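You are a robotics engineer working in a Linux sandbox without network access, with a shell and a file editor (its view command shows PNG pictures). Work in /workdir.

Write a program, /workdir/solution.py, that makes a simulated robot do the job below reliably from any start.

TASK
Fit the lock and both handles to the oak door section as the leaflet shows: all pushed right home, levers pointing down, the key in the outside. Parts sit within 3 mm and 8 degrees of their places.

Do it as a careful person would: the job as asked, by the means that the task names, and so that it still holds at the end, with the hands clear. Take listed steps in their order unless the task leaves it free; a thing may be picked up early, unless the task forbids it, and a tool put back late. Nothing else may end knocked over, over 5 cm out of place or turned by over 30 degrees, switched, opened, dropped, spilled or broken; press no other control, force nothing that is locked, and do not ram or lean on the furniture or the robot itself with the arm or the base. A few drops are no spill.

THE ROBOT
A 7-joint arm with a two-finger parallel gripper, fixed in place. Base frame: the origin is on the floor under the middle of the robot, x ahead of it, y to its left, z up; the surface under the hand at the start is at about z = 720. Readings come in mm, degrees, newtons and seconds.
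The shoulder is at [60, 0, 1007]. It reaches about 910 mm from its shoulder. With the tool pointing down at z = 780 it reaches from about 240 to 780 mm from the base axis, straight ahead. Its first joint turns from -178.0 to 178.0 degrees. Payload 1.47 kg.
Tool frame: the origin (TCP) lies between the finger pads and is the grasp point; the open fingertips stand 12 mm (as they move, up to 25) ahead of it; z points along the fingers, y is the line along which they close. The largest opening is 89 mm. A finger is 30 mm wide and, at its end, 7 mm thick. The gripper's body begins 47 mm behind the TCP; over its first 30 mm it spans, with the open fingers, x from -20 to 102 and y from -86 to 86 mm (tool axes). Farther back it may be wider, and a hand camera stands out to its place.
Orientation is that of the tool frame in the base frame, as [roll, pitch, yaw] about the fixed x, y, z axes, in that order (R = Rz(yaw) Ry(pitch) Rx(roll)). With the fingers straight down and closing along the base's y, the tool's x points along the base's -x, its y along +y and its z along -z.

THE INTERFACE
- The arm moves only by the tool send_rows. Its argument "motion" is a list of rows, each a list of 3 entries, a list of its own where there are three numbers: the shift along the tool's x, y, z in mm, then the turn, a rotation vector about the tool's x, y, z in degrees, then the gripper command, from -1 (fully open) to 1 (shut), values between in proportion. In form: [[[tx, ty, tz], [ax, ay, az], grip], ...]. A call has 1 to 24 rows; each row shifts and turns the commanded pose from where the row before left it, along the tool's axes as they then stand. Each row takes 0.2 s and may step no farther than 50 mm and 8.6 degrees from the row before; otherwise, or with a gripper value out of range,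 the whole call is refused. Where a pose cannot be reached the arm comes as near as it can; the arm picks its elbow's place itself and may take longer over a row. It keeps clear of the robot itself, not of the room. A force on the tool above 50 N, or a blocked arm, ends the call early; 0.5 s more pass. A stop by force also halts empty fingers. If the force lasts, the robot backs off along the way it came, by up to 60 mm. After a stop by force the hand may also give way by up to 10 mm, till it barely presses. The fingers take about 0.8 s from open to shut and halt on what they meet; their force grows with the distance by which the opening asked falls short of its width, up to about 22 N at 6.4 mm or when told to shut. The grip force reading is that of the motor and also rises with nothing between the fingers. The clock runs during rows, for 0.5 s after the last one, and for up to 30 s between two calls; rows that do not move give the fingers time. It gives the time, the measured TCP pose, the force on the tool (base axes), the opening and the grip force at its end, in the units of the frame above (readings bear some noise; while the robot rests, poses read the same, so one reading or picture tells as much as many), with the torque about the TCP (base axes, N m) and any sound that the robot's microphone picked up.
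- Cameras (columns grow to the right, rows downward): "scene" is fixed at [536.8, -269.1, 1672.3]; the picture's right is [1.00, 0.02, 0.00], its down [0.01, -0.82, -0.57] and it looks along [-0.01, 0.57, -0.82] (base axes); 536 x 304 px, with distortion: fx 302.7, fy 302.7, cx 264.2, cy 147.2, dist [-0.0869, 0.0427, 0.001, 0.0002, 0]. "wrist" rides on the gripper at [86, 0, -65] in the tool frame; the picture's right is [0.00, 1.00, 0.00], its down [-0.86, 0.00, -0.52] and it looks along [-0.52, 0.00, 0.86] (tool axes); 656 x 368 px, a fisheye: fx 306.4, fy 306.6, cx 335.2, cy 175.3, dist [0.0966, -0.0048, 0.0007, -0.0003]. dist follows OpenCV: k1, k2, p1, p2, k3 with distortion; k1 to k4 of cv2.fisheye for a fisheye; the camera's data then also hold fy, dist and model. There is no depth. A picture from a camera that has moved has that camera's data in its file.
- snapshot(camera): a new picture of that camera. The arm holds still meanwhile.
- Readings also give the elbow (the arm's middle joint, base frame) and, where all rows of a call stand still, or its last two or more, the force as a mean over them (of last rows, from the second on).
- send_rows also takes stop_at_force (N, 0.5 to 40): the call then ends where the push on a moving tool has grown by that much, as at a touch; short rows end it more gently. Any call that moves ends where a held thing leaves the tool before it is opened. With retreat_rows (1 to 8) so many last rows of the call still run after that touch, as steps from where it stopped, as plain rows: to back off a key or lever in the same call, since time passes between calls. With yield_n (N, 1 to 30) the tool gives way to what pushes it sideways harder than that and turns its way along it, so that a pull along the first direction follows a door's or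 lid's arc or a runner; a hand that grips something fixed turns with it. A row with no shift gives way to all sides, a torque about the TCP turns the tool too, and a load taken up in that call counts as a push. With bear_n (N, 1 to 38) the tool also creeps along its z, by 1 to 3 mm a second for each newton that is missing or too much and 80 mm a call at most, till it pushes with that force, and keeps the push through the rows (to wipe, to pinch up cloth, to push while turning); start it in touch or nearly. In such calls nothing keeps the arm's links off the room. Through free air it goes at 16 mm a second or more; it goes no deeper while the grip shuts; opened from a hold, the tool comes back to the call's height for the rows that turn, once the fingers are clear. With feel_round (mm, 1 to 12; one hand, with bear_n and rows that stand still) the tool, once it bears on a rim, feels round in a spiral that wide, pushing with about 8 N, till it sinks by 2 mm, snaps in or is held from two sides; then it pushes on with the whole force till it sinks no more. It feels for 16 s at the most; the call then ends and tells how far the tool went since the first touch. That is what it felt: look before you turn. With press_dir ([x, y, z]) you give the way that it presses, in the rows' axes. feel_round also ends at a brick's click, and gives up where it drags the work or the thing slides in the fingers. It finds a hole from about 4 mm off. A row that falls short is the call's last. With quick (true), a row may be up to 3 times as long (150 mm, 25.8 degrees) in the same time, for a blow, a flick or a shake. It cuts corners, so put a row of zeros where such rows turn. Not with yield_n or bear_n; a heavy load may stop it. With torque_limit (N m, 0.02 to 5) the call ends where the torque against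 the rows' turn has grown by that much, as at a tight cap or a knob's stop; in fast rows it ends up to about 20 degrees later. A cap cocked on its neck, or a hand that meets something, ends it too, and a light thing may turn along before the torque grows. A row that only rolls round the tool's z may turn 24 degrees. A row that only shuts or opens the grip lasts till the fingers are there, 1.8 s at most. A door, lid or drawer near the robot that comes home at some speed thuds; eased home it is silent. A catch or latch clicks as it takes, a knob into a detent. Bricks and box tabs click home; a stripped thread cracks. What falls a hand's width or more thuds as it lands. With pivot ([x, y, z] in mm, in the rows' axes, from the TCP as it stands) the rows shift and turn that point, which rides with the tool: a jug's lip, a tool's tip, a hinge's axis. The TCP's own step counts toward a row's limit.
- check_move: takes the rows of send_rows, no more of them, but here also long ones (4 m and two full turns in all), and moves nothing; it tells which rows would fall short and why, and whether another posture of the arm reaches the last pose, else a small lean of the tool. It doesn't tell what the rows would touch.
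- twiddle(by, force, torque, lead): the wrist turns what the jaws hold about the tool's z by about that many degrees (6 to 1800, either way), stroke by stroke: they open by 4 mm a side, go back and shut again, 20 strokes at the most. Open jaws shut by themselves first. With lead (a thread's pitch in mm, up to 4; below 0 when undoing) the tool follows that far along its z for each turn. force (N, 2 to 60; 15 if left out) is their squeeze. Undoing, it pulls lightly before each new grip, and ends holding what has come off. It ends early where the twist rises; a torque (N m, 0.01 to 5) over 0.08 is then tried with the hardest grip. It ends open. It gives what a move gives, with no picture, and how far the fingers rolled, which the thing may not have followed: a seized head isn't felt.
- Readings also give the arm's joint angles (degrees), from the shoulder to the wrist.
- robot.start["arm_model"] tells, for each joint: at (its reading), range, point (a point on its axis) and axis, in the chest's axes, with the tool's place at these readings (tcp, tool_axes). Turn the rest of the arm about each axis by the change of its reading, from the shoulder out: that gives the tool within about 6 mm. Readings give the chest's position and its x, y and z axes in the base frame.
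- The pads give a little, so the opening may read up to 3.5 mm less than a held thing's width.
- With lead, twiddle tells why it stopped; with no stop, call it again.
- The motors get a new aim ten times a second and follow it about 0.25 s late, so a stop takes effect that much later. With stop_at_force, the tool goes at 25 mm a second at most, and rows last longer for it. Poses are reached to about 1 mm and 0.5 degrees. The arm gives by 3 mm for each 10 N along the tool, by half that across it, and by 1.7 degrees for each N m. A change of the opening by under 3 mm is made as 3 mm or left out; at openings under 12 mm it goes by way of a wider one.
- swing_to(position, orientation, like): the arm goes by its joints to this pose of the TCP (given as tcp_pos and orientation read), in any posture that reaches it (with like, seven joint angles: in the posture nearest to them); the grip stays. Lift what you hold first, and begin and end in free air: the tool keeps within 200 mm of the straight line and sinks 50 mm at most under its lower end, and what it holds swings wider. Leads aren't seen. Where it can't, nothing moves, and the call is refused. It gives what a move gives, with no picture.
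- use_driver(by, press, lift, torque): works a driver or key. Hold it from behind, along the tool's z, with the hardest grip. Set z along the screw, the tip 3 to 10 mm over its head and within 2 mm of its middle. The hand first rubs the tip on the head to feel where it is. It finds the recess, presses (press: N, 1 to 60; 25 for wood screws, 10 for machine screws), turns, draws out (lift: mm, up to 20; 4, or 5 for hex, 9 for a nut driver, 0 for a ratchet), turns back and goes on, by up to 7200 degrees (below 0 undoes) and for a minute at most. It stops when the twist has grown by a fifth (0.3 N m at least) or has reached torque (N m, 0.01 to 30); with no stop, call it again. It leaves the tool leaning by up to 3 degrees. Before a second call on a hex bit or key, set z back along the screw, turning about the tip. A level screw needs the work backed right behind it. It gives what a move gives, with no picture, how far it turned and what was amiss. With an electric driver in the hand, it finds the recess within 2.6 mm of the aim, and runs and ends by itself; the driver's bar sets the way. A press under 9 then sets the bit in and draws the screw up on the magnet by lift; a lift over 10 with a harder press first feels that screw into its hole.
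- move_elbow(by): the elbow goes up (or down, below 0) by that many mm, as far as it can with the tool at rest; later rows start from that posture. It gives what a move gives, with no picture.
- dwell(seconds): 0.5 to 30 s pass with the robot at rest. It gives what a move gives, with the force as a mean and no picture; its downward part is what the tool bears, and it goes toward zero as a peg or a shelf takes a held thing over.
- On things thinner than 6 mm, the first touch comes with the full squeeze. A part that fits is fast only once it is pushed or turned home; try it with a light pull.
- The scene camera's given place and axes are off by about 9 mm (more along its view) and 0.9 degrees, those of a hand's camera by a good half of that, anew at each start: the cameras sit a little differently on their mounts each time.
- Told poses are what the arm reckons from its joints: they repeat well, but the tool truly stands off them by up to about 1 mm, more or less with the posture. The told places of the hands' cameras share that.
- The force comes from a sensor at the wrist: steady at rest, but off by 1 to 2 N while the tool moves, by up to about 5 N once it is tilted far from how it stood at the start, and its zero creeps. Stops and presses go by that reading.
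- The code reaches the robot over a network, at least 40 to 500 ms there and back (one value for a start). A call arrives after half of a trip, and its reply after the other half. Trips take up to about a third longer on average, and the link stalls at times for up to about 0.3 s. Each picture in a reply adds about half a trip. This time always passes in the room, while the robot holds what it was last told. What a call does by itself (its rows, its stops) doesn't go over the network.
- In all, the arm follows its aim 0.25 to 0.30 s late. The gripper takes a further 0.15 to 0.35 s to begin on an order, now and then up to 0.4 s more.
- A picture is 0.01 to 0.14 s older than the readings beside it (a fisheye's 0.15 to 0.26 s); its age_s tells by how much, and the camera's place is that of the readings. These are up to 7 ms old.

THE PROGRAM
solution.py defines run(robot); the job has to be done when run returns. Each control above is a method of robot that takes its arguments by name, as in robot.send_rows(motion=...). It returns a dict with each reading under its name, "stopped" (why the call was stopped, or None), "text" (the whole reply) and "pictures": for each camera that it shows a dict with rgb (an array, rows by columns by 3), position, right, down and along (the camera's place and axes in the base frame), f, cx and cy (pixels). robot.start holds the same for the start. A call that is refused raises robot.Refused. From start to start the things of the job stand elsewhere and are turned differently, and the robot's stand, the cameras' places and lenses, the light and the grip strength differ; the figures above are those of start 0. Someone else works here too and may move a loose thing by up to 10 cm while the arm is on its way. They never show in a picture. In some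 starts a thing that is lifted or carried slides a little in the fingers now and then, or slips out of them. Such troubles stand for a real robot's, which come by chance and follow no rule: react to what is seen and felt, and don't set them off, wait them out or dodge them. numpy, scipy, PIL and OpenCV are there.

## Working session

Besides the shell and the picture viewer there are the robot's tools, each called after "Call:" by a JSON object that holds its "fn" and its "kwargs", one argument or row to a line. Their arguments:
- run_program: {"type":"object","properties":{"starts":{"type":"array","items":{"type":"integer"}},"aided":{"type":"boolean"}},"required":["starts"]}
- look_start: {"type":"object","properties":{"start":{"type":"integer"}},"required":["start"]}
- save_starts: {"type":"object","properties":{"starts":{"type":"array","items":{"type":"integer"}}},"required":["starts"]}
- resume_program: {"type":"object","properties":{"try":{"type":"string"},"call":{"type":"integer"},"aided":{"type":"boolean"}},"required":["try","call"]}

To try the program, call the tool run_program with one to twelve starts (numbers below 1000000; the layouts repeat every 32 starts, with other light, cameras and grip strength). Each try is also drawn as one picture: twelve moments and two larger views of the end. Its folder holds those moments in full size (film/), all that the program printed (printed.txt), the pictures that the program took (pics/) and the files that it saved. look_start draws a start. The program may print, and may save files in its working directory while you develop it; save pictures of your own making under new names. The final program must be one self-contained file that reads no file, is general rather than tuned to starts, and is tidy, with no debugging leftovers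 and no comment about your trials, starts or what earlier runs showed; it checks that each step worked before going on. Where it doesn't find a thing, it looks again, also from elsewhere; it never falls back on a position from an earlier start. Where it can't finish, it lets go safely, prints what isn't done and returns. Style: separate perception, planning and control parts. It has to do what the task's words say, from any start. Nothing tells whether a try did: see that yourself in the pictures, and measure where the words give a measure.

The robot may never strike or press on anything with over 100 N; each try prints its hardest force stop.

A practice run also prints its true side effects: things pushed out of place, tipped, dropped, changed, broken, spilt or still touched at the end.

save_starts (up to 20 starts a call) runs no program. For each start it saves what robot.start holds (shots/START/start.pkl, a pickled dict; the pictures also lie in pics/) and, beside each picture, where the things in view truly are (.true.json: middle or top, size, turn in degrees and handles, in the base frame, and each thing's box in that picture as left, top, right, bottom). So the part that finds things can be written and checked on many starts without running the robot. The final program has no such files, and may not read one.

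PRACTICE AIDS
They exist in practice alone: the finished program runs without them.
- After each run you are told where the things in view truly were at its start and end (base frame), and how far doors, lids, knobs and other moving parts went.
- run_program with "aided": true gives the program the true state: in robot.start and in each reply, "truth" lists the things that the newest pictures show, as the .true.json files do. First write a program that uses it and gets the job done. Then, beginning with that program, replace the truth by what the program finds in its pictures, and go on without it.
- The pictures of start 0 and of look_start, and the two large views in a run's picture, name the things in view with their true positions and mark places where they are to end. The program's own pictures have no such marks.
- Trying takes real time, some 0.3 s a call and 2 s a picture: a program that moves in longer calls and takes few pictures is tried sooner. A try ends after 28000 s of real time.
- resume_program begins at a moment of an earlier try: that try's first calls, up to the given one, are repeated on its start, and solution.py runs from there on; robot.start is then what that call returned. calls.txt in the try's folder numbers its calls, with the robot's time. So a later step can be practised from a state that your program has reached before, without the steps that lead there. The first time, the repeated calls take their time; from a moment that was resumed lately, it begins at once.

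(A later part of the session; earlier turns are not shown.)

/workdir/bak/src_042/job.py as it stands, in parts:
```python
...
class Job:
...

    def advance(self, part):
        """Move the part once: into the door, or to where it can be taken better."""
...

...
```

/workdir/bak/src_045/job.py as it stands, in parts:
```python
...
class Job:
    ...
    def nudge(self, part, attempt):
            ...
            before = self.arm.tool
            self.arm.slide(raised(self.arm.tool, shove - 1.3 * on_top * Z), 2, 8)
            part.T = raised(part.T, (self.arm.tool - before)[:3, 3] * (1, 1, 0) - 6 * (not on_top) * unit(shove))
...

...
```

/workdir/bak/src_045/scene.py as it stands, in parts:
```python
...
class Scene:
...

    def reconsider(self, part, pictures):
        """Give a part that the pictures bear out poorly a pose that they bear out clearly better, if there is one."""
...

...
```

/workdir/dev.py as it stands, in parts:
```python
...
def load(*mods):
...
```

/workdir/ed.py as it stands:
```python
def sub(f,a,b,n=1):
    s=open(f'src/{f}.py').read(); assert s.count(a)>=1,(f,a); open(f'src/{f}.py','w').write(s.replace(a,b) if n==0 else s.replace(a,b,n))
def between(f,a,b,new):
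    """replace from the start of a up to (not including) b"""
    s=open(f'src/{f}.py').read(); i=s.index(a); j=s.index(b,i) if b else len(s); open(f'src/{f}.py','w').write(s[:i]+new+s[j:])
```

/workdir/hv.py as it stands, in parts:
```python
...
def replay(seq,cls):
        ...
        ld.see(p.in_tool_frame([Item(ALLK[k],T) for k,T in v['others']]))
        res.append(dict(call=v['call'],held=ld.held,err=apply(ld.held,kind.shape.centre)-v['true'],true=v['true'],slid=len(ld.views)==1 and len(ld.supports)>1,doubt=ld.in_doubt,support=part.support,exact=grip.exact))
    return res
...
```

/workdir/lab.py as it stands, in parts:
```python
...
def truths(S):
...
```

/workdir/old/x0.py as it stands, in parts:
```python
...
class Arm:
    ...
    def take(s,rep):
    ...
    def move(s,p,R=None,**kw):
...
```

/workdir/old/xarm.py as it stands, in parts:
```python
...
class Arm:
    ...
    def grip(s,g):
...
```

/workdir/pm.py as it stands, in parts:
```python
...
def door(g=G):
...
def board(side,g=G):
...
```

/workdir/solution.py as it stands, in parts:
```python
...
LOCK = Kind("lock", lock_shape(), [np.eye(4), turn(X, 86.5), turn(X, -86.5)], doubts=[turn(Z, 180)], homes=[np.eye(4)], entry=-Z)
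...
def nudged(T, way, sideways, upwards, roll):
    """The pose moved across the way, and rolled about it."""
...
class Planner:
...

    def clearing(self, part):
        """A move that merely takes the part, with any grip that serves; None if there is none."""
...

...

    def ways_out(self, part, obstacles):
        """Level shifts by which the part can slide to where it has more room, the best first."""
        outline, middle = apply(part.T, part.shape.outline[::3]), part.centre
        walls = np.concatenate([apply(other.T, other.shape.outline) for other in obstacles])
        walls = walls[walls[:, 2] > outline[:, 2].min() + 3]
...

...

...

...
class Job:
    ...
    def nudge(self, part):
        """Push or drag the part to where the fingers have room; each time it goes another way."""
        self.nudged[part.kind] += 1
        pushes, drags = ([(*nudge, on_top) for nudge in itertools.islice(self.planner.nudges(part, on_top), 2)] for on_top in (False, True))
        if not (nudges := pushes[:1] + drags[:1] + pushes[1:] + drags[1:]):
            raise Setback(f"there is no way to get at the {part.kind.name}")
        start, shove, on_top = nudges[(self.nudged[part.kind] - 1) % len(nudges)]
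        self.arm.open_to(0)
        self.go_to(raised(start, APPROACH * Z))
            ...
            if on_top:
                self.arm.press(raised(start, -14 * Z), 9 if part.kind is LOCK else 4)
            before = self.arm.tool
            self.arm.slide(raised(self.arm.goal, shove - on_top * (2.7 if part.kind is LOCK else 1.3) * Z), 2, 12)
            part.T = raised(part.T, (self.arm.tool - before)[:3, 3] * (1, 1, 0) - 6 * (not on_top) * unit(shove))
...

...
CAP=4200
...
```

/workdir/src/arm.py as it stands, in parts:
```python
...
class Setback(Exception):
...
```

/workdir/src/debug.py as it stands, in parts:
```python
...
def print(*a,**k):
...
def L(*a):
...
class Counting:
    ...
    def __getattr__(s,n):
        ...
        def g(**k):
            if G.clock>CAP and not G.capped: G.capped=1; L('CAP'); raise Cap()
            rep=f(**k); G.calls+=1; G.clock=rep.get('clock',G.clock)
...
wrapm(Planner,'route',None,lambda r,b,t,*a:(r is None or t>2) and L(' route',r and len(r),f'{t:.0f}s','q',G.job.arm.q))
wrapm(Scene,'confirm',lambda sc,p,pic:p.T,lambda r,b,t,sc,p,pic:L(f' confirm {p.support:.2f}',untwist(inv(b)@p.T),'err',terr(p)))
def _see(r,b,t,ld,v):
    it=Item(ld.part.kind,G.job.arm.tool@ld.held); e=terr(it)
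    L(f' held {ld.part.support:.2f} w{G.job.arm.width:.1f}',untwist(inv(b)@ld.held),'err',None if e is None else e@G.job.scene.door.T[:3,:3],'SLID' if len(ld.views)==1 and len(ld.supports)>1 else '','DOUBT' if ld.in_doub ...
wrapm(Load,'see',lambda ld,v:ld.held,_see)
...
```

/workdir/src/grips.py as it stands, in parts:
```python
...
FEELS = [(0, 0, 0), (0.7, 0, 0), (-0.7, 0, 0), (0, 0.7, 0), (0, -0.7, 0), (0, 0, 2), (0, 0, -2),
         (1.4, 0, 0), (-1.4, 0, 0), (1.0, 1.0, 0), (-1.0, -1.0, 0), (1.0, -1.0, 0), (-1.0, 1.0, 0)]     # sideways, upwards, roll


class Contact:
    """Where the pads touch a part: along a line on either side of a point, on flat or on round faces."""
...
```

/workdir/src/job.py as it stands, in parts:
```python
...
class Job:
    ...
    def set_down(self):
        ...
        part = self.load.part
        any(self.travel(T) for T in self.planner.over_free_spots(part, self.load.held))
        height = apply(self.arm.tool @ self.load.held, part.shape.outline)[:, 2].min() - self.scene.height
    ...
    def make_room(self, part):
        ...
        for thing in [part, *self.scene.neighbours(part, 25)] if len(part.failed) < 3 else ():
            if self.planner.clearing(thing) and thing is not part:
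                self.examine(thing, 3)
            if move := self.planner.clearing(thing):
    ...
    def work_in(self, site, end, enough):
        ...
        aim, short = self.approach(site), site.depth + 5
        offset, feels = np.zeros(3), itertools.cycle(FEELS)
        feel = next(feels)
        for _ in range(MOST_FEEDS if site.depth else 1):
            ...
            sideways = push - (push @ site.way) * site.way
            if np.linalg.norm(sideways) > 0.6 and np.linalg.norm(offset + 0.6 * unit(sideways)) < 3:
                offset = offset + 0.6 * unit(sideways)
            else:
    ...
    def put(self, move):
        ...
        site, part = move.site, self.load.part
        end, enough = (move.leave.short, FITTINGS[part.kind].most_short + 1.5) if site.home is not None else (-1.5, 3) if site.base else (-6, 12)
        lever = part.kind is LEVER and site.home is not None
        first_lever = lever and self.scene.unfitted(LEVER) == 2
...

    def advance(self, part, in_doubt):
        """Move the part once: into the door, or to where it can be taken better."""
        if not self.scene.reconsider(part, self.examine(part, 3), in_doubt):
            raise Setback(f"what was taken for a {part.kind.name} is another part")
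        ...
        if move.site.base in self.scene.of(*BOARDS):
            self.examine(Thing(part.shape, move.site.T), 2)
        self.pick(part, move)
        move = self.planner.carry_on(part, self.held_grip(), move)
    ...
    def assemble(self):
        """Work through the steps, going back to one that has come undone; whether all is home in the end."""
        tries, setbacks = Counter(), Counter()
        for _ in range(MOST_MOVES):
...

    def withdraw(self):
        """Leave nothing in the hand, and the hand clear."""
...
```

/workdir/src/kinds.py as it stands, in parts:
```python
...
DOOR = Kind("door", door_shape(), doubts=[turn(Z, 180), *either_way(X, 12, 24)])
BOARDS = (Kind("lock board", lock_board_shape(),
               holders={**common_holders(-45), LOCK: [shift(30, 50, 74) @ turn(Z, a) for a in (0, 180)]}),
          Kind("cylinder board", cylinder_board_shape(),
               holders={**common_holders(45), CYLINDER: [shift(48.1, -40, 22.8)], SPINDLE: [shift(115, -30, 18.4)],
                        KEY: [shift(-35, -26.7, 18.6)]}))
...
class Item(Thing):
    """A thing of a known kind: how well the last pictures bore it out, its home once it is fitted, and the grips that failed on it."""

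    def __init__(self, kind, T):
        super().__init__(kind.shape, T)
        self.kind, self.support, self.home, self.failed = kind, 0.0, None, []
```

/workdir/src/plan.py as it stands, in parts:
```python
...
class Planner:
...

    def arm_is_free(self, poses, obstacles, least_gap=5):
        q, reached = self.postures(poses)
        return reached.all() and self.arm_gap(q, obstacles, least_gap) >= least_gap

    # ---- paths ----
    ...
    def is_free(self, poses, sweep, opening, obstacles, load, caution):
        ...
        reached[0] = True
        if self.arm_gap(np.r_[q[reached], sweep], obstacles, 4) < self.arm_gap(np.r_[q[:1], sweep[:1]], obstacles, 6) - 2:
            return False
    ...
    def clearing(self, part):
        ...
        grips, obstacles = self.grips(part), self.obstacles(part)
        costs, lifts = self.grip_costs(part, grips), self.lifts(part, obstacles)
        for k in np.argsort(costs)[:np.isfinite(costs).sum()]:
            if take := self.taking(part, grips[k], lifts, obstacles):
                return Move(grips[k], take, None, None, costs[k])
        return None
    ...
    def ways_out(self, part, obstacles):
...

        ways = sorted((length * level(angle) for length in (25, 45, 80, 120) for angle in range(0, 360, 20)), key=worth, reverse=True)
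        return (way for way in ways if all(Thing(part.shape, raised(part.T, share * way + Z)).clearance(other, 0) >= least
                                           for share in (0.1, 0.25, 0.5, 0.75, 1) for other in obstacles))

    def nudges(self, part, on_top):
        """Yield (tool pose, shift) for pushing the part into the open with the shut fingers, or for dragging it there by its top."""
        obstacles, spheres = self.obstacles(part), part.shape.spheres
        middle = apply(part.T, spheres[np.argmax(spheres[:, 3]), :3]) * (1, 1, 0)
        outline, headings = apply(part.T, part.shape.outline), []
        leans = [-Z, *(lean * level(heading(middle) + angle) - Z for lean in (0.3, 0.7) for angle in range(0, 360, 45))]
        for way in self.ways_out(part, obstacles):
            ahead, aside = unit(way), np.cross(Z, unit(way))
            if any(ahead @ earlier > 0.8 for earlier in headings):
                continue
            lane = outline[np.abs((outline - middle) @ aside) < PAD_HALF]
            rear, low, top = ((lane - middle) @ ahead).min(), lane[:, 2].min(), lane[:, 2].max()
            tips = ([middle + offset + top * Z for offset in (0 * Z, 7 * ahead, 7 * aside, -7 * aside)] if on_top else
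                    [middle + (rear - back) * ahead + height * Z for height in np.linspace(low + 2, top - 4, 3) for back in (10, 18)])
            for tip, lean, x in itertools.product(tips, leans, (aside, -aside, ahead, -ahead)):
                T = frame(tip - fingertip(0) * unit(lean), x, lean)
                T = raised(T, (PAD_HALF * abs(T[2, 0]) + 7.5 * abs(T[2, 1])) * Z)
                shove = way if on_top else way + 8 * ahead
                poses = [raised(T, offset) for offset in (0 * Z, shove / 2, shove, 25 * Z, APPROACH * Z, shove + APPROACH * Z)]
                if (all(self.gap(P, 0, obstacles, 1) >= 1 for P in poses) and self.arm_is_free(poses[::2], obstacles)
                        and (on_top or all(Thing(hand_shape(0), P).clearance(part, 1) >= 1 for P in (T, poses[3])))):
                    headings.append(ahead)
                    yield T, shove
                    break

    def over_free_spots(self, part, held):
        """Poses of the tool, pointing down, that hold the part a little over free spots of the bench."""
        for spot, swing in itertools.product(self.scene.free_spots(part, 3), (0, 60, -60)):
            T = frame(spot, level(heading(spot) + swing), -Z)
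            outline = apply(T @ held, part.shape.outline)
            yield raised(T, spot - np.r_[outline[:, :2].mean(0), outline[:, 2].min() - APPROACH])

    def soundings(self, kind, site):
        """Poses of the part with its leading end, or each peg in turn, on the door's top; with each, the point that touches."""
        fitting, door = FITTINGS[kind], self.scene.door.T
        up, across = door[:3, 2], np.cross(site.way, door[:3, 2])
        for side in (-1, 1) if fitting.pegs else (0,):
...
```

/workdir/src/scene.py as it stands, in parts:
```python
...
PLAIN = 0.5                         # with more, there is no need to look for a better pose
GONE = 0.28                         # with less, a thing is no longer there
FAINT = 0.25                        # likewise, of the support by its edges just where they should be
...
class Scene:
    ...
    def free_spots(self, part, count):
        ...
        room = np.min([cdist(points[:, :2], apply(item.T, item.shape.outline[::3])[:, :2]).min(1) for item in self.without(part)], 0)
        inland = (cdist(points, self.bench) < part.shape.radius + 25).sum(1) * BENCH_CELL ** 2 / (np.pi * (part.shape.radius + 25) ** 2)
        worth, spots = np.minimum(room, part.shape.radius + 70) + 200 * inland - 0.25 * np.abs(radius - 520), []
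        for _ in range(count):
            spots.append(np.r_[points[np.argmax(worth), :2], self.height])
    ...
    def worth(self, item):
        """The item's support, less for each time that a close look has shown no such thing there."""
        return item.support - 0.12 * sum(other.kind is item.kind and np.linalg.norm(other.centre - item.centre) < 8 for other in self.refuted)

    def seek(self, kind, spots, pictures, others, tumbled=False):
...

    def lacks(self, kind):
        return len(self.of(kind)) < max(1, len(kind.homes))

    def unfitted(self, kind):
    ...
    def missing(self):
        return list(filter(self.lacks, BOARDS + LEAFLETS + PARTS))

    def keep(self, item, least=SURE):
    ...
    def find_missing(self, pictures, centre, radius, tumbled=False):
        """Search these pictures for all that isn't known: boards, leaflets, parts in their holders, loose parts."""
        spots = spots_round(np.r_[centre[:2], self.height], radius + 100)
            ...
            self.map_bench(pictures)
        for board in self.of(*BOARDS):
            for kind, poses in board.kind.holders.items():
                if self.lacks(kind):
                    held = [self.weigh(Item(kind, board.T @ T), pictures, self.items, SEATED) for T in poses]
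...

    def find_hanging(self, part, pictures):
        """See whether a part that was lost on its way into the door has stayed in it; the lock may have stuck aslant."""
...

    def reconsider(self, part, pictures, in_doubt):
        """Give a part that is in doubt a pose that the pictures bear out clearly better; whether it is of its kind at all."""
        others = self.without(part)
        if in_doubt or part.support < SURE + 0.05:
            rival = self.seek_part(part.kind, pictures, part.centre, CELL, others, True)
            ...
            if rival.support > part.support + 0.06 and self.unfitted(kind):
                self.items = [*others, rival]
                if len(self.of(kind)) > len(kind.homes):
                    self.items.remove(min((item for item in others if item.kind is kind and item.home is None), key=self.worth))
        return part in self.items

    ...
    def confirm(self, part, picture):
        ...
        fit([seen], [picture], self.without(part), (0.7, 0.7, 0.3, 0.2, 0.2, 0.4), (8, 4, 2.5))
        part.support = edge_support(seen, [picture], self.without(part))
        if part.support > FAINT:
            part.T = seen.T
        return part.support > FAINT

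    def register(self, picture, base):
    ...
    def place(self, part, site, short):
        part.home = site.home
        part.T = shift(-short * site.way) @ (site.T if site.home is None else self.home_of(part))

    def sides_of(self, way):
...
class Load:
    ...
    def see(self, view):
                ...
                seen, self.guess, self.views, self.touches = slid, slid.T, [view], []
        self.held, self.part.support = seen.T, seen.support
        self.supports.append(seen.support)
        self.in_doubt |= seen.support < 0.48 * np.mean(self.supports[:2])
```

```bash
cd /workdir; cat > p6.py <<'EOF'
from ed import *
# boards may be turned round
sub('kinds','''Kind("lock board", lock_board_shape(),
''','''Kind("lock board", lock_board_shape(), doubts=[turn(Z, 180)],
''')
sub('kinds','''Kind("cylinder board", cylinder_board_shape(),
''','''Kind("cylinder board", cylinder_board_shape(), doubts=[turn(Z, 180)],
''')
sub('kinds','''    """A thing of a known kind: how well the last pictures bore it out, its home once it is fitted, and the grips that failed on it."""
''','''    """A thing of a known kind: how well pictures bear it out, its home once it is fitted, and the grips and moves that failed on it."""
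''')
sub('kinds','self.kind, self.support, self.home, self.failed = kind, 0.0, None, []','self.kind, self.support, self.home, self.failed, self.setbacks = kind, 0.0, None, [], 0')
# rivals
sub('scene','''GONE = 0.28 ''','''WEAK = 0.3                          # will do for a part for which there is nothing better
GONE = 0.28 ''')
sub('scene','''        """The item's support, less for each time that a close look has shown no such thing there."""
        return item.support - 0.12 * sum(other.kind is item.kind and np.linalg.norm(other.centre - item.centre) < 8 for other in self.refuted)
''','''        """The item's support, less for each failed move, and for each time that a close look has shown no such thing there."""
        refutals = sum(other.kind is item.kind and np.linalg.norm(other.centre - item.centre) < 8 for other in self.refuted)
        return item.support - 0.12 * refutals - 0.05 * item.setbacks
''')
sub('scene','''    def lacks(self, kind):
        return len(self.of(kind)) < max(1, len(kind.homes))
''','''    def to_beat(self, kind):
        """The worth of the least borne out among as many things of this kind as there should be; zero if there are too few."""
        worths = sorted((max(self.worth(item), 0.1) if item.home is None else 1.0 for item in self.of(kind)), reverse=True)
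        return [*worths, 0, 0][max(1, len(kind.homes)) - 1]

    def lacks(self, kind):
        return self.to_beat(kind) == 0
''')
sub('scene','''        return list(filter(self.lacks, BOARDS + LEAFLETS + PARTS))
''','''        return [kind for kind in BOARDS + LEAFLETS + PARTS if self.to_beat(kind) < GONE]
''')
between('scene','''        for board in self.of(*BOARDS):
            for kind, poses in board.kind.holders.items():
                if self.lacks(kind):''','''    def find_hanging''','''        for board, kind in ((board, kind) for board in self.of(*BOARDS) for kind in board.kind.holders if self.to_beat(kind) < PLAIN):
            self.find_in_holder(board, kind, pictures, self.to_beat(kind))
        for kind in PARTS:
            while self.lacks(kind) and self.keep(self.seek_part(kind, pictures, centre, radius, self.items, tumbled), WEAK):
                pass
        for kind in PARTS:
            while 0 < (bar := self.to_beat(kind)) < PLAIN and self.keep(
                    self.seek_part(kind, pictures, centre, radius, self.items, tumbled and bar < GONE), max(SURE, bar + 0.02)):
                pass

    def find_in_holder(self, board, kind, pictures, least):
        """Whether the pictures show a part in the board's holder for this kind that wasn't known to be there."""
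        held = [self.weigh(Item(kind, board.T @ T), pictures, self.items, SEATED) for T in board.kind.holders[kind]]
        best = self.polish(best_of(held), pictures, self.items, SEATED)
        return self.has_room(best, self.without(board)) and self.keep(best, max(SURE, least))

''')
sub('scene','''"""Search these pictures for all that isn't known: boards, leaflets, parts in their holders, loose parts."""''',
 '''"""Search these pictures for boards, leaflets, parts in their holders, loose parts, and better rivals to doubtful ones."""''')
sub('scene','''                self.items = [*others, rival]
                if len(self.of(kind)) > len(kind.homes):
                    self.items.remove(min((item for item in others if item.kind is kind and item.home is None), key=self.worth))
''','''                self.items = [*others, rival]
''')
sub('scene','''    def reconsider(self, part, pictures, in_doubt):''','''    def reconsider(self, part, pictures):''')
sub('scene','''        if in_doubt or part.support < SURE + 0.05:''','''        if part.setbacks or part.support < SURE + 0.05:''')
sub('scene','''        part.support = edge_support(seen, [picture], self.without(part))
        if part.support > FAINT:
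            part.T = seen.T
        return part.support > FAINT
''','''        there = edge_support(seen, [picture], self.without(part)) > FAINT
        part.T = seen.T if there else part.T
        return there
''')
sub('scene','''        self.held, self.part.support = seen.T, seen.support
''','''        self.held = seen.T
''')
sub('scene','''        part.home = site.home
        part.T = shift(-short * site.way) @ (site.T if site.home is None else self.home_of(part))
''','''        """Note that the part stands so far short of the site. Once all of a kind are fitted, any more were seen amiss."""
        part.home = site.home
        part.T = shift(-short * site.way) @ (site.T if site.home is None else self.home_of(part))
        if not self.unfitted(part.kind):
            self.items = [item for item in self.items if item.kind is not part.kind or item.home is not None]
''')
sub('scene','''        worth, spots = np.minimum(room, part.shape.radius + 70) + 200 * inland - 0.25 * np.abs(radius - 520), []
''','''        worth = np.minimum(room, part.shape.radius + 70) + 200 * bare + 0.6 * np.minimum(self.inland(points), 140) - 0.25 * np.abs(radius - 520)
        spots = []
''')
sub('scene','''        inland = (cdist(points, self.bench)''','''        bare = (cdist(points, self.bench)''')
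# job
sub('job','''    def advance(self, part, in_doubt):''','''    def advance(self, part):''')
sub('job','''self.examine(part, 3), in_doubt):''','''self.examine(part, 3)):''')
sub('job','''            self.examine(Thing(part.shape, move.site.T), 2)
''','''            pictures = self.examine(Thing(part.shape, move.site.T), 2)
            if self.scene.find_in_holder(move.site.base, part.kind, pictures, SURE + 0.03):
                raise Setback(f"there is a {part.kind.name} in the holder already")
''')
between('job','''        tries, setbacks = Counter(), Counter()''','''    def withdraw''','''        tries, failed_checks = Counter(), 0
        for _ in range(MOST_MOVES):
            kinds = self.next_step()
            loose = [part for part in self.scene.of(*kinds) if part.home is None and tries[part.kind] < MOST_TRIES * len(part.kind.homes)]
            part = min(loose, key=lambda part: (part.setbacks, not self.scene.at_door(part), kinds.index(part.kind), -part.support), default=None)
            searches = MOST_SEARCHES if any(map(self.scene.lacks, kinds)) and not part else 2 * bool(kinds)
            try:
                if self.load:
                    self.park()
                elif self.scene.lost or self.scene.missing() and self.searches < searches:
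                    self.search()
                elif part:
                    tries[part.kind] += 1
                    self.advance(part)
                elif kinds or failed_checks >= 3:
                    break
                elif self.make_good((-1, 1)) and not self.next_step():
                    return True
                else:
                    raise Setback("not all parts are home")
            except self.troubles as trouble:
                print(f"Trying again: {trouble}.")
                failed_checks += not kinds
                if part:
                    part.setbacks += 1
        return False

''')
sub('job','''            if self.planner.clearing(thing) and thing is not part:
''','''            if thing is not part and self.planner.clearing(thing):
''')
sub('job','''        offset, feels = np.zeros(3), itertools.cycle(FEELS)
''','''        offset, feels = np.zeros(3), itertools.cycle(GROPES if site.home is None else FEELS)
''')
sub('job','''            if np.linalg.norm(sideways) > 0.6 and np.linalg.norm(offset + 0.6 * unit(sideways)) < 3:
''','''            led = np.linalg.norm(sideways) > 0.6 and (site.home is not None or short < site.depth - 5)
            if led and np.linalg.norm(offset + 0.6 * unit(sideways)) < 3:
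''')
sub('job','''        end, enough = (move.leave.short, FITTINGS[part.kind].most_short + 1.5) if site.home is not None else (-1.5, 3) if site.base else (-6, 12)
''','''        end, enough = ((move.leave.short, FITTINGS[part.kind].most_short + 1.5) if site.home is not None else
                       (-1.5, max(3, site.depth / 5)) if site.base else (-6, 12))
''')
sub('grips','''(1.0, -1.0, 0), (-1.0, 1.0, 0)]     # sideways, upwards, roll
''','''(1.0, -1.0, 0), (-1.0, 1.0, 0)]     # sideways, upwards, roll
GROPES = [(0, 0, 0), (1.6, 0, 0), (-1.6, 0, 0), (3.3, 0, 0), (-3.3, 0, 0),
          (0.9, 1.6, 0), (-0.9, -1.6, 0), (-0.9, 1.6, 0), (0.9, -1.6, 0)]                               # likewise, for a holder
''')
# planning
sub('plan','''        costs, lifts = self.grip_costs(part, grips), self.lifts(part, obstacles)
        for k in np.argsort(costs)[:np.isfinite(costs).sum()]:
''','''        costs, lifts = self.grip_costs(part, grips), self.lifts(part, obstacles)
        order = np.argsort(costs)[:np.isfinite(costs).sum()]
        for k in order[self.postures([part.T @ grips[k].tool for k in order])[1]] if len(order) else ():
''')
between('plan','''        ways = sorted((length * level(angle)''','''    def soundings''','''        ways = sorted((length * level(angle) for length in (25, 45, 80, 120) for angle in range(0, 360, 20)), key=worth, reverse=True)
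        farthest = max(720, np.linalg.norm(middle[:2]))
        return (way for way in ways if np.linalg.norm((middle + way)[:2]) < farthest
                and all(Thing(part.shape, raised(part.T, share * way + Z)).clearance(other, 0) >= least
                        for share in (0.1, 0.25, 0.5, 0.75, 1) for other in obstacles))

    def nudges(self, part, on_top):
        """Yield (tool pose, shift) for pushing the part into the open with the shut fingers, or for dragging it there by its top."""
        obstacles, spheres = self.obstacles(part), part.shape.spheres
        middle = apply(part.T, spheres[np.argmax(spheres[:, 3]), :3]) * (1, 1, 0)
        outline, headings = apply(part.T, part.shape.outline), []
        leans = [-Z, *(lean * level(heading(middle) + angle) - Z for lean in (0.3, 0.7) for angle in range(0, 360, 45))]
        for way in itertools.islice(self.ways_out(part, obstacles), 24):
            ahead, aside = unit(way), np.cross(Z, unit(way))
            if any(ahead @ earlier > 0.8 for earlier in headings):
                continue
            lane = outline[np.abs((outline - middle) @ aside) < PAD_HALF]
            rear, low, top = ((lane - middle) @ ahead).min(), lane[:, 2].min(), lane[:, 2].max()
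            tips = ([middle + offset + top * Z for offset in (0 * Z, 7 * ahead, 7 * aside, -7 * aside)] if on_top else
                    [middle + (rear - back) * ahead + height * Z for height in np.linspace(low + 2, top - 4, 3) for back in (10, 18)])
            starts = [frame(tip - fingertip(0) * unit(lean), x, lean) for tip in tips for lean in leans for x in (aside, -aside, ahead, -ahead)]
            starts, shove = [raised(T, (PAD_HALF * abs(T[2, 0]) + 7.5 * abs(T[2, 1])) * Z) for T in starts], way + 8 * (not on_top) * ahead
            for T in itertools.compress(starts, self.postures(starts)[1] & self.postures([raised(T, shove) for T in starts])[1]):
                poses = [raised(T, offset) for offset in (0 * Z, shove / 2, shove, 25 * Z, APPROACH * Z, shove + APPROACH * Z)]
                if (all(self.gap(P, 0, obstacles, 1) >= 1 for P in poses) and self.arm_is_free(poses[::2], obstacles)
                        and (on_top or all(Thing(hand_shape(0), P).clearance(part, 1) >= 1 for P in (T, poses[3])))):
                    headings.append(ahead)
                    yield T, shove
                    break

    def over_free_spots(self, part, held, opening):
        """Poses of the tool that hold the part a little over free spots of the bench, first those from which it has the least to fall."""
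        def lowest(T):
            return apply(T @ held, part.shape.outline)[:, 2].min()

        leans = [turn(X, 180) @ turn(Y, angle) for angle in (0, -20, 20, -40, 40, -60, 60)]
        leans = [T for T in leans if apply(T, hand_shape(round(opening + 12)).outline)[:, 2].min() > lowest(T) + 3] or leans[:1]
        leans.sort(key=lambda T: apply(T @ held, part.shape.centre)[2] - lowest(T) + steepness(T) / 6)
        for lean, spot, swing in itertools.product(leans, self.scene.free_spots(part, 3), (0, 60, -60, 120, -120)):
            T = turn(Z, heading(spot) + swing) @ lean
            T = raised(T, spot - np.r_[apply(T @ held, part.shape.centre)[:2], lowest(T)])
            if self.arm_is_free([T], self.obstacles(part)):
                yield raised(T, APPROACH * Z)

''')
sub('job','self.planner.over_free_spots(part, self.load.held))','self.planner.over_free_spots(part, self.load.held, self.arm.width))')
# harness
sub('debug',"L(f' confirm {p.support:.2f}'","L(f' confirm {r}'")
sub('debug',"L(f' held {ld.part.support:.2f}","L(f' held {ld.supports[-1]:.2f}")
sub('debug',"if G.clock>CAP and not G.capped:","if (G.clock>CAP or time.process_time()>1300) and not G.capped:")
EOF
python3 p6.py; sed -i "s/support=part.support/support=ld.supports[-1]/" hv.py; python3 t67.py 047_start26:36:lock 047_start26:94:lock 047_start31:38:lock; python3 t68.py 047_start26:94:lock | cut -c1-200 | head -12
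```

```text
047_start26:36:lock up [-0.    1.    0.06] z 9 None 1s
  clearing False nudges [1, 1] 3s
047_start26:94:lock up [-0.    1.    0.06] z 9 None 0s
  clearing False nudges [2, 2] 2s
047_start31:38:lock up [-0.  0.  1.] z 43 (np.float64(7.6), None) 1s
047_start26:94:lock centre [159. 693. 730.] x axis [-0.64 -0.77 -0.01] radial [0.14 0.99] 774 46 lifts [array([ 0.  ,  0.  , 45.28])]
 c0.2 w74 pt[  0.   0. -37.] steep5 easeTrue q[  80.   60.    1.   63.    4.   54. -152.] arm9 {} stance False take False
 c0.2 w74 pt[  0.   0. -37.] steep5 easeTrue q[80. 60.  1. 63.  4. 54. 28.] arm9 {} stance False take False
 c0.3 w74 pt[  0.   0. -37.] steep5 easeTrue q[  80.   60.    1.   64.    4.   54. -152.] arm9 {} stance False take False
 c0.3 w74 pt[  0.   0. -37.] steep5 easeTrue q[80. 60.  1. 63.  4. 54. 28.] arm9 {} stance False take False
 c0.4 w74 pt[  0.   0. -37.] steep5 easeTrue q[80. 60.  1. 64.  4. 54. 28.] arm9 {} stance False take False
 c0.4 w74 pt[  0.   0. -37.] steep5 easeTrue q[  80.   60.    1.   64.    4.   54. -152.] arm9 {} stance False take False
 c0.6 w74 pt[ 12.   0. -37.] steep5 easeTrue q[80. 57.  1. 68.  4. 52. 28.] arm9 {} stance False take False
 c0.6 w74 pt[ 12.   0. -37.] steep5 easeTrue q[  80.   57.    1.   68.    4.   52. -152.] arm9 {} stance False take False
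 c0.7 w74 pt[-15.   0. -37.] steep5 easeTrue q[  79.   64.    1.   56.    4.   57. -153.] arm9 {} stance False take False
 c0.7 w74 pt[-15.   0. -37.] steep5 easeTrue q[79. 64.  1. 56.  4. 57. 27.] arm9 {} stance False take False
 c0.7 w74 pt[ 12.   0. -37.] steep5 easeTrue q[80. 57.  1. 69.  4. 52. 28.] arm9 {} stance False take False
```

```bash
cd /workdir; cat > t75.py <<'EOF'
from t68 import *
sc,pl,part=why(*sys.argv[1].split(':'))
grips=pl.grips(part); costs=pl.grip_costs(part,grips); obs=pl.obstacles(part)
for k in np.argsort(costs)[:8:2]:
    g=grips[k]; tool=part.T@g.tool
    for op in (74,79,83,88):
        H=Thing(hand_shape(op),tool)
        print(op,'part',round(H.clearance(part,9),1),{o.kind.name:round(H.clearance(o,9),1) for o in obs if hasattr(o,'kind') and H.clearance(o,9)<5},'bench',round(apply(tool,H.shape.outline)[:,2].min()-sc.height,1),end=' | ')
    print()
EOF
python3 t75.py 047_start26:94:lock | sed 's/np.float64//g'
```

```text
74 part -0.0 {'lock board': (4.8)} bench 1.8 | 79 part 2.5 {'lock board': (4.1)} bench 3.2 | 83 part 4.5 {'lock board': (2.4)} bench 4.4 | 88 part 7.0 {'lock board': (-0.0)} bench 6.1 | 
74 part -0.0 {} bench 3.8 | 79 part 2.5 {'lock board': (4.1)} bench 5.2 | 83 part 4.5 {'lock board': (2.3)} bench 6.4 | 88 part 7.0 {'lock board': (0.7)} bench 8.1 | 
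74 part -0.0 {} bench 5.3 | 79 part 2.5 {'lock board': (4.1)} bench 6.7 | 83 part 4.5 {'lock board': (2.3)} bench 7.9 | 88 part 7.0 {'lock board': (2.2)} bench 9.6 | 
74 part -0.0 {'lock board': (4.8)} bench 1.8 | 79 part 2.5 {'lock board': (3.2)} bench 3.1 | 83 part 4.5 {'lock board': (1.2)} bench 4.3 | 88 part 5.0 {'lock board': (-1.0)} bench 6.1 | 
```

```bash
cd /workdir; cat > t75.py <<'EOF'
from t68 import *
sc,pl,part=why(*sys.argv[1].split(':'))
grips=pl.grips(part); costs=pl.grip_costs(part,grips); obs=pl.obstacles(part)
for k in np.argsort(costs)[:24:2]:
    g=grips[k]; tool=part.T@g.tool
    for away in (-tool[:3,2],Z):
      for l in (0,20,38,60):
        T=raised(tool,l*away); H=Thing(hand_shape(83),T); q,ok=pl.postures([T])
        print(l,ok[0],round(pl.arm_gap(q,obs,9)),{o.kind.name[:4] if hasattr(o,'kind') else 'wall':round(H.clearance(o,9),1) for o in obs if H.clearance(o,9)<2},end=' | ')
    print()
EOF
python3 t75.py 047_start26:94:lock | sed 's/np.float64//g'
```

```text
0 True 9 {} | 20 True 9 {} | 38 True 9 {} | 60 True 0 {} | 0 True 9 {} | 20 True 9 {} | 38 True 9 {} | 60 True -4 {} | 
0 True 9 {} | 20 True 9 {} | 38 True 9 {} | 60 True -1 {} | 0 True 9 {} | 20 True 9 {} | 38 True 9 {} | 60 True -5 {} | 
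0 True 9 {} | 20 True 9 {} | 38 True 9 {} | 60 True -2 {} | 0 True 9 {} | 20 True 9 {} | 38 True 8 {} | 60 True -6 {} | 
0 True 9 {'lock': (1.2)} | 20 True 9 {} | 38 True 9 {} | 60 True 1 {} | 0 True 9 {'lock': (1.2)} | 20 True 9 {} | 38 True 9 {} | 60 True -3 {} | 
0 True 9 {} | 20 True 9 {} | 38 True 9 {} | 60 True -1 {} | 0 True 9 {} | 20 True 9 {} | 38 True 9 {} | 60 True -5 {} | 
0 True 9 {'lock': (1.2)} | 20 True 9 {} | 38 True 9 {} | 60 True 0 {} | 0 True 9 {'lock': (1.2)} | 20 True 9 {} | 38 True 9 {} | 60 True -4 {} | 
0 False 9 {} | 20 False 9 {} | 38 False 9 {} | 60 False 8 {} | 0 False 9 {} | 20 False 9 {} | 38 False 9 {} | 60 False 0 {} | 
0 True 9 {} | 20 True 9 {} | 38 True 9 {} | 60 True -2 {} | 0 True 9 {} | 20 True 9 {} | 38 True 8 {} | 60 True -6 {} | 
0 True 9 {'lock': (1.2)} | 20 True 9 {} | 38 True 9 {} | 60 True -1 {} | 0 True 9 {'lock': (1.2)} | 20 True 9 {} | 38 True 9 {} | 60 True -5 {} | 
0 True 9 {} | 20 True 9 {} | 38 True 9 {} | 60 True -3 {} | 0 True 9 {} | 20 True 8 {} | 38 True 7 {} | 60 True -7 {} | 
0 False 9 {} | 20 False 9 {} | 38 False 9 {} | 60 False 9 {} | 0 False 9 {} | 20 False 9 {} | 38 False 9 {} | 60 False 6 {} | 
0 False 9 {} | 20 False 9 {} | 38 False 9 {} | 60 False 8 {} | 0 False 9 {} | 20 False 8 {} | 38 False 9 {} | 60 False 0 {} | 
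```

```bash
cd /workdir; cat > p7.py <<'EOF'
from ed import *
between('plan','''        tight, best = self.gap(tool, width, obstacles, 4), None''','''    def taking''','''        def room(T, opening, limit):
            return Thing(hand_shape(round(opening)), T).clearance(part, self.gap(T, opening, obstacles, limit)) if limit > LEAST_GAP else 0

        tight, best = self.gap(tool, width, obstacles, 4), None
        aways = [(-tool[:3, 2], 0), (Z, 0.05), *((tool[:3, :3] @ unit(lean - 4.5 * Z), 0.6) for lean in (X, -X, Y, -Y))]
        for opening in np.minimum(openings, FULL_OPENING):
            near = room(tool, opening, tight)
            for away, cost in aways if near > LEAST_GAP else ():
                poses, gap = [raised(tool, length * away) for length in (0, 8, 20, 38, APPROACH)], near
                cost += (openings[0] - opening) / 30
                if best is None or cost + (4 - gap) / 2.5 < best.cost - 0.04:
                    for T in poses[1:]:
                        gap = room(T, opening, gap)
                    cost += (4 - gap) / 2.5
                    if gap > LEAST_GAP and (best is None or cost < best.cost) and self.arm_is_free(poses[::4], obstacles):
                        best = Stance(tool, away, opening, cost)
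        return best

    def lifts(self, part, obstacles):
        """The shifts by which the part comes free: straight up, and aslant."""
        def room(way):
            return min(Thing(part.shape, raised(part.T, way)).clearance(other, 0) for other in obstacles)

        least, up = room(0 * Z) - 1.5, self.scene.lift_needed(part) * Z
        ways = [up] + [up + lean * level(angle + turn_by) for lean in (15, 60) for turn_by in (0, 45) for angle in range(0, 360, 90)]
        free = (way for way in ways if all(room(share * way) >= least for share in (0.1, 0.25, 0.5, 1)))
        return list(itertools.islice(free, 5)) or [up]

''')
EOF
python3 p7.py; python3 t67.py 047_start26:36:lock 047_start26:94:lock 047_start31:38:lock;  cat t51.py
```

```text
047_start26:36:lock up [-0.    1.    0.06] z 9 (np.float64(11.2), None) 1s
047_start26:94:lock up [-0.    1.    0.06] z 9 None 0s
  clearing False nudges [2, 2] 2s
047_start31:38:lock up [-0.  0.  1.] z 43 (np.float64(7.6), None) 1s
from ov import *
rng=np.random.default_rng(int(sys.argv[1])); import collections
res=collections.defaultdict(list); bad=[]
for run in sys.argv[2:]:
    D=load_run(run); L=[l for l in open(f'runs/{run}/log.txt') if '== ' in l]; seen=set()
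    for l in L:
        name=l.split('== ')[1].split(' at')[0]; c=int(l[1:l.index(']')])
        if name in seen: continue
        seen.add(name)
        for trial in range(4):
            sc,pl,st=scene_at(D,c); kind=[k for k in PARTS if k.name==name][0]; part=[p for p in sc.of(kind) if p.home is None][0]; others=sc.without(part)
            for _ in range(5000):
                base=[sc.door,*sc.of(*BOARDS)][rng.choice(3,p=(.5,.25,.25))]; xy=apply(base.T,(rng.uniform(-190,190),rng.uniform(-130,130),0))
                T0=kind.rests[rng.integers(len(kind.rests))] if trial<3 else kind.tumbles[rng.integers(len(kind.tumbles))]
                if trial<3 and (kind is LOCK and T0[2,2]>.9 or kind.wheel and abs(T0[2,1])<.1 or kind is CYLINDER and abs(T0[2,1])>.9): continue
                for h in (0,8.8,10.7):
                    part.T=shift(xy[0],xy[1],sc.height+h)@T0; g=min(part.clearance(o,30) for o in others)
                    if g>=0: break
                if g>=0 and (g<25 if trial<3 else g<3) and np.abs(sc.bench-part.centre)[:,:2].max(1).min()<(60 if h==0 else 200): break
            t=time.process_time(); m=pl.next_move(part); t1=time.process_time()-t; how='plan'
            if m is None: m=pl.clearing(part); how='clear' if m else 'NONE'
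            res[name].append(f"{how if how!='plan' else ''}{m.cost if m else 0:.0f}{'t' if trial==3 else ''}({time.process_time()-t:.0f}s)")
            if how!='plan': bad.append((run,c,name,part.T)); print(run,c,name,how,apply(inv(base.T),part.centre).round(),base.kind.name,'up',part.T[2,:3],flush=True)
for k,v in res.items(): print(k,*v)
pickle.dump(bad,open(f'bad{sys.argv[1]}.pkl','wb'))
```

```bash
cd /workdir; cat > p8.py <<'EOF'
from ed import *
sub('plan','''    def arm_is_free(self, poses, obstacles, least_gap=5):
        q, reached = self.postures(poses)
        return reached.all() and self.arm_gap(q, obstacles, least_gap) >= least_gap
''','''    def arm_is_free(self, poses, obstacles):
        q, reached = self.postures(poses)
        return reached.all() and self.arm_gap(q, obstacles, 0) >= 0
''')
sub('plan','self.arm_gap(np.r_[q[:1], sweep[:1]], obstacles, 6) - 2:','self.arm_gap(np.r_[q[[0, -1]], sweep[:1]], obstacles, 6) - 2:')
EOF
python3 p8.py; python3 t67.py 047_start26:36:lock 047_start26:94:lock 047_start26:50:lock 047_start26:125:lock; cat > t76.py <<'EOF'
# plan + routes for a part
from t68 import *
for a in sys.argv[1:]:
    sc,pl,part=why(*a.split(':')); t=time.process_time(); m=pl.next_move(part)
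    if m is None: print(a,'NONE'); continue
    print(a,'cost',round(m.cost,1),'site',m.site.home,m.site.base and m.site.base.kind.name,'open',m.take.opening,'away',m.take.away,'lift',m.take.lift,'steep',steepness(m.take.tool).round(),steepness(m.leave.tool).round(),f'{time.process_time()-t:.0f}s')
    V=pl.views_round(part,3); q=pl.postures([V[-1]])[0][0]
    r=pl.route(V[-1],q,raised(m.take.tool,APPROACH*m.take.away),m.take.opening,pl.obstacles()); print('  route in',r and len(r))
    S=raised(m.take.tool,m.take.lift); q=pl.postures([S])[0][0]; held=inv(m.grip.tool)
    r=pl.route(S,q,raised(m.site.T,-(m.site.depth+24)*m.site.way)@m.grip.tool,m.grip.width,pl.obstacles(part),(part.shape,held)); print('  route on',r and len(r),f'{time.process_time()-t:.0f}s')
EOF
python3 t76.py 047_start26:36:lock 047_start26:94:lock 047_start31:38:lock
```

```text
047_start26:36:lock up [-0.    1.    0.06] z 9 (np.float64(11.2), None) 1s
047_start26:94:lock up [-0.    1.    0.06] z 9 None 0s
  clearing False nudges [2, 2] 2s
047_start26:50:lock up [-0.    1.    0.06] z 9 (np.float64(11.2), None) 1s
047_start26:125:lock up [-0.    1.    0.06] z 9 (np.float64(11.9), None) 1s
047_start26:36:lock cost 10.5 site None door open 88.8 away [ 0.07 -0.07  0.99] lift [ 0.  0. 45.] steep 6.0 0.0 1s
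  route in 3
  route on 1 1s
047_start26:94:lock cost 10.6 site None door open 83.0 away [ 0.06 -0.06  1.  ] lift [ 0.    0.   45.28] steep 5.0 0.0 1s
  route in 3
  route on None 2s
047_start31:38:lock cost 7.3 site None lock board open 38.0 away [-0.07 -0.36  0.93] lift [ 0.   0.  45.2] steep 22.0 21.0 1s
  route in 1
  route on 1 1s
```

```bash
cd /workdir; cat > t65.py <<'EOF'
# redo the survey's search offline
from sv import *
for run in sys.argv[1:]:
    D,sc,pl,P,S=survey_pics(run); TR=truths(S)
    sc.items=[sc.door]; t=time.process_time()
    sc.find_missing(P,sc.door.centre,600)
    print(run[9:],' '.join(f"{i.kind.name[:4]}{i.support*100:.0f}"+(f"(e{err(i,TR):.0f})" if err(i,TR)>6 else '') for i in sc.items[1:]),'MISSING',[k.name for k in sc.missing()],f'{time.process_time()-t:.0f}s',flush=True)
EOF
(OMP_NUM_THREADS=1 python3 t65.py 047_start13 047_start29 047_start23 > o1.txt 2>&1 &  OMP_NUM_THREADS=1 python3 t65.py 047_start27 047_start28 047_start30 > o2.txt 2>&1; wait); cat o1.txt o2.txt
```

```text
13 cyli71 lock58 leaf70 leaf68 keyh69 cyli74 spin68 key77 leve59 keyh69 lock78 leve48 rose57 rose47(e10) MISSING [] 87s
29 cyli63 lock46 leaf70 leaf66 keyh56 cyli62 spin64 key73 keyh60 lock66 leve45 leve44 rose57 rose49 MISSING [] 97s
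23 cyli65 lock56 leaf70 leaf70 keyh64 cyli62 spin66 key73 keyh54 lock74 leve54 leve40 rose58 rose59 MISSING [] 58s
27 cyli62 lock47 leaf71 leaf68 keyh58 cyli63 spin63 key73 keyh50 lock67 leve48 leve48 rose57 rose48 MISSING [] 100s
28 cyli65 lock53 leaf67 leaf61 keyh57 cyli66 spin65 key72 keyh53 lock60 leve47 leve47 rose48 rose47 MISSING [] 85s
30 cyli59 lock56 leaf66 leaf62 keyh57 cyli57 spin62 key70 leve41(e11) keyh54 lock66 leve46 rose47 rose50 MISSING [] 54s
```

```bash
cd /workdir; cat > p9.py <<'EOF'
from ed import *
between('plan','''    def clearing(self, part):''','''        costs, lifts = self.grip_costs(part, grips), self.lifts(part, obstacles)''','''    def clearing(self, part, way=0 * Z):
        """A move that merely takes the part, once shifted this way, with any grip that serves; None if there is none."""
        grips, obstacles, part = self.grips(part), self.obstacles(part), Item(part.kind, raised(part.T, way))
''')
between('plan','''    def ways_out(self, part, obstacles):''','''        walls = np.concatenate''','''    def ways_out(self, part):
        """Level shifts by which the part can slide to where it has more room; first those after which it can be taken."""
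        obstacles, outline, middle = self.obstacles(part), apply(part.T, part.shape.outline[::3]), part.centre
''')
between('plan','''        return (way for way in ways if np.linalg.norm((middle + way)[:2]) < farthest''','''        obstacles, spheres = self.obstacles(part)''','''        free = (way for way in ways if np.linalg.norm((middle + way)[:2]) < farthest
                and all(Thing(part.shape, raised(part.T, share * way + Z)).clearance(other, 0) >= least
                        for share in (0.1, 0.25, 0.5, 0.75, 1) for other in obstacles))
        return sorted(itertools.islice(free, 20), key=lambda way: self.clearing(part, way) is None)

    def nudges(self, part, ways, on_top):
        """Yield (tool pose, shift) for pushing the part one of these ways with the shut fingers, or for dragging it by its top."""
''')
sub('plan','for way in itertools.islice(self.ways_out(part, obstacles), 24):','for way in ways:')
between('job','''        self.nudged[part.kind] += 1''','''        if not (nudges :=''','''        self.nudged[part.kind] += 1
        ways = self.planner.ways_out(part)
        pushes, drags = ([(*nudge, on_top) for nudge in itertools.islice(self.planner.nudges(part, ways, on_top), count)]
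                         for on_top, count in ((False, 2), (True, 2 * (part.kind is not LOCK))))
''')
sub('job','''        start, shove, on_top = nudges[(self.nudged[part.kind] - 1) % len(nudges)]
''','''        start, shove, on_top = nudges[(self.nudged[part.kind] - 1) // 2 % len(nudges)]
''')
sub('job','''        """Push or drag the part to where the fingers have room; each time it goes another way."""''','''        """Push or drag the part to where the fingers have room; if that doesn't help, it goes another way."""''')
sub('job','-14 * Z), 9 if part.kind is LOCK else 4)','-14 * Z), 4)')
sub('job','shove - on_top * (2.7 if part.kind is LOCK else 1.3) * Z)','shove - 1.3 * on_top * Z)')
EOF
python3 p9.py; sed -i 's/        print(.  clearing.,pl.clearing(part) is not None,.*/        W=pl.ways_out(part); print("  clearing",pl.clearing(part) is not None,"ways",len(W),sum(pl.clearing(part,w) is not None for w in W),"nudges",[[n[1].round() for n in itertools.islice(pl.nudges(part,W,o),2)] for o in (0,1)],f"{time.process_time()-t:.0f}s")/' t67.py; python3 t67.py 047_start26:94:lock;  python3 build.py dev cap=3000; python3 -c "import ast;ast.parse(open('solution.py').read())"; python3 -m pyflakes solution.py 2>/dev/null | head
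```

```text
047_start26:94:lock up [-0.    1.    0.06] z 9 None 0s
  clearing False ways 6 5 nudges [[array([-25., -21.,   0.]), array([-33.,   0.,   0.])], [array([-19., -16.,   0.]), array([-25.,   0.,   0.])]] 3s
```

```bash
cd /workdir && ls && wc -l src/*.py && ls runs | tail -5 && cat build.py
```

```text
a.png
bad1.pkl
bad2.pkl
bak
build.py
cal0.pkl
cal1.pkl
corr0.npy
dev.py
door0.npy
ds1.pkl
ds2.pkl
e1.py
e2.py
e3.py
e4.py
ed.py
fin.py
held.pkl
hv.py
lab.py
lg
lv
mont.py
mount0.npy
mv.py
o1.txt
o2.txt
old
ov.png
ov.py
oz.py
p1.py
p2.py
p3.py
p4.py
p5.py
p6.py
p7.py
p8.py
p9.py
pics
pm.py
rect.py
res_A.pkl
res_B.pkl
res_C.pkl
res_D.pkl
res_E.pkl
res_Load.pkl
rt.py
runs
se.py
shots
show.py
sm
solution.py
src
start0
sv.py
t1.py
t10.py
t11.py
t12.py
t13.py
t2.py
t20.py
t21.py
t22.py
t23.py
t24.py
t25.py
t26.py
t27.py
t28.py
t29.py
t3.py
t30.py
t31.py
t32.py
t33.py
t34.py
t35.py
t36.py
t37.py
t38.py
t39.py
t4.py
t40.py
t41.py
t42.py
t43.py
t44.py
t45.py
t46.py
t47.py
t48.py
t49.py
t5.py
t50.py
t51.py
t52.py
t53.py
t54.py
t55.py
t56.py
t57.py
t58.py
t59.py
t6.py
t60.py
t61.py
t62.py
t63.py
t64.py
t65.py
t66.py
t67.py
t68.py
t69.py
t7.py
t70.py
t71.py
t72.py
t73.py
t74.py
t75.py
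t76.py
t8.py
t9.py
tt.py
v
x20.py
x21.py
x22.py
x23.py
x24.py
x25.py
x26.py
x27.py
xdrop.py
xraw.py
   106 src/arm.py
   181 src/cam.py
   120 src/debug.py
   113 src/fit.py
    83 src/geo.py
   150 src/grips.py
   421 src/job.py
    60 src/kin.py
    81 src/kinds.py
   158 src/models.py
   506 src/plan.py
   440 src/scene.py
   193 src/shape.py
  2612 total
047_start27
047_start28
047_start29
047_start30
047_start31
import sys,pickle,base64,zlib
# build.py final | build.py dev [stop=N] [run=DIR call=N]
MODS='geo shape models cam fit kinds scene kin grips plan arm job'.split()
src='\n\n'.join(open(f'src/{m}.py').read().rstrip('\n')+'\n' for m in MODS)
kw=dict(a.split('=') for a in sys.argv[2:])
if sys.argv[1]=='dev':
    res=None
    if 'run' in kw:
        D=pickle.load(open(f"runs/{kw['run']}/dev.pkl",'rb')); R=dict(D['states'][int(kw['call'])],start=D['start'])
        R['bench']=R['bench'].round(1)
        res=base64.b64encode(zlib.compress(pickle.dumps(R))).decode()
    src+=f"\nRESUME={res!r}\nSTOP={kw.get('stop')}\nCAP={kw.get('cap',3600)}\n"+open('src/debug.py').read()
    if 'extra' in kw: src+=open(kw['extra']).read()
open('solution.py','w').write(src)
```

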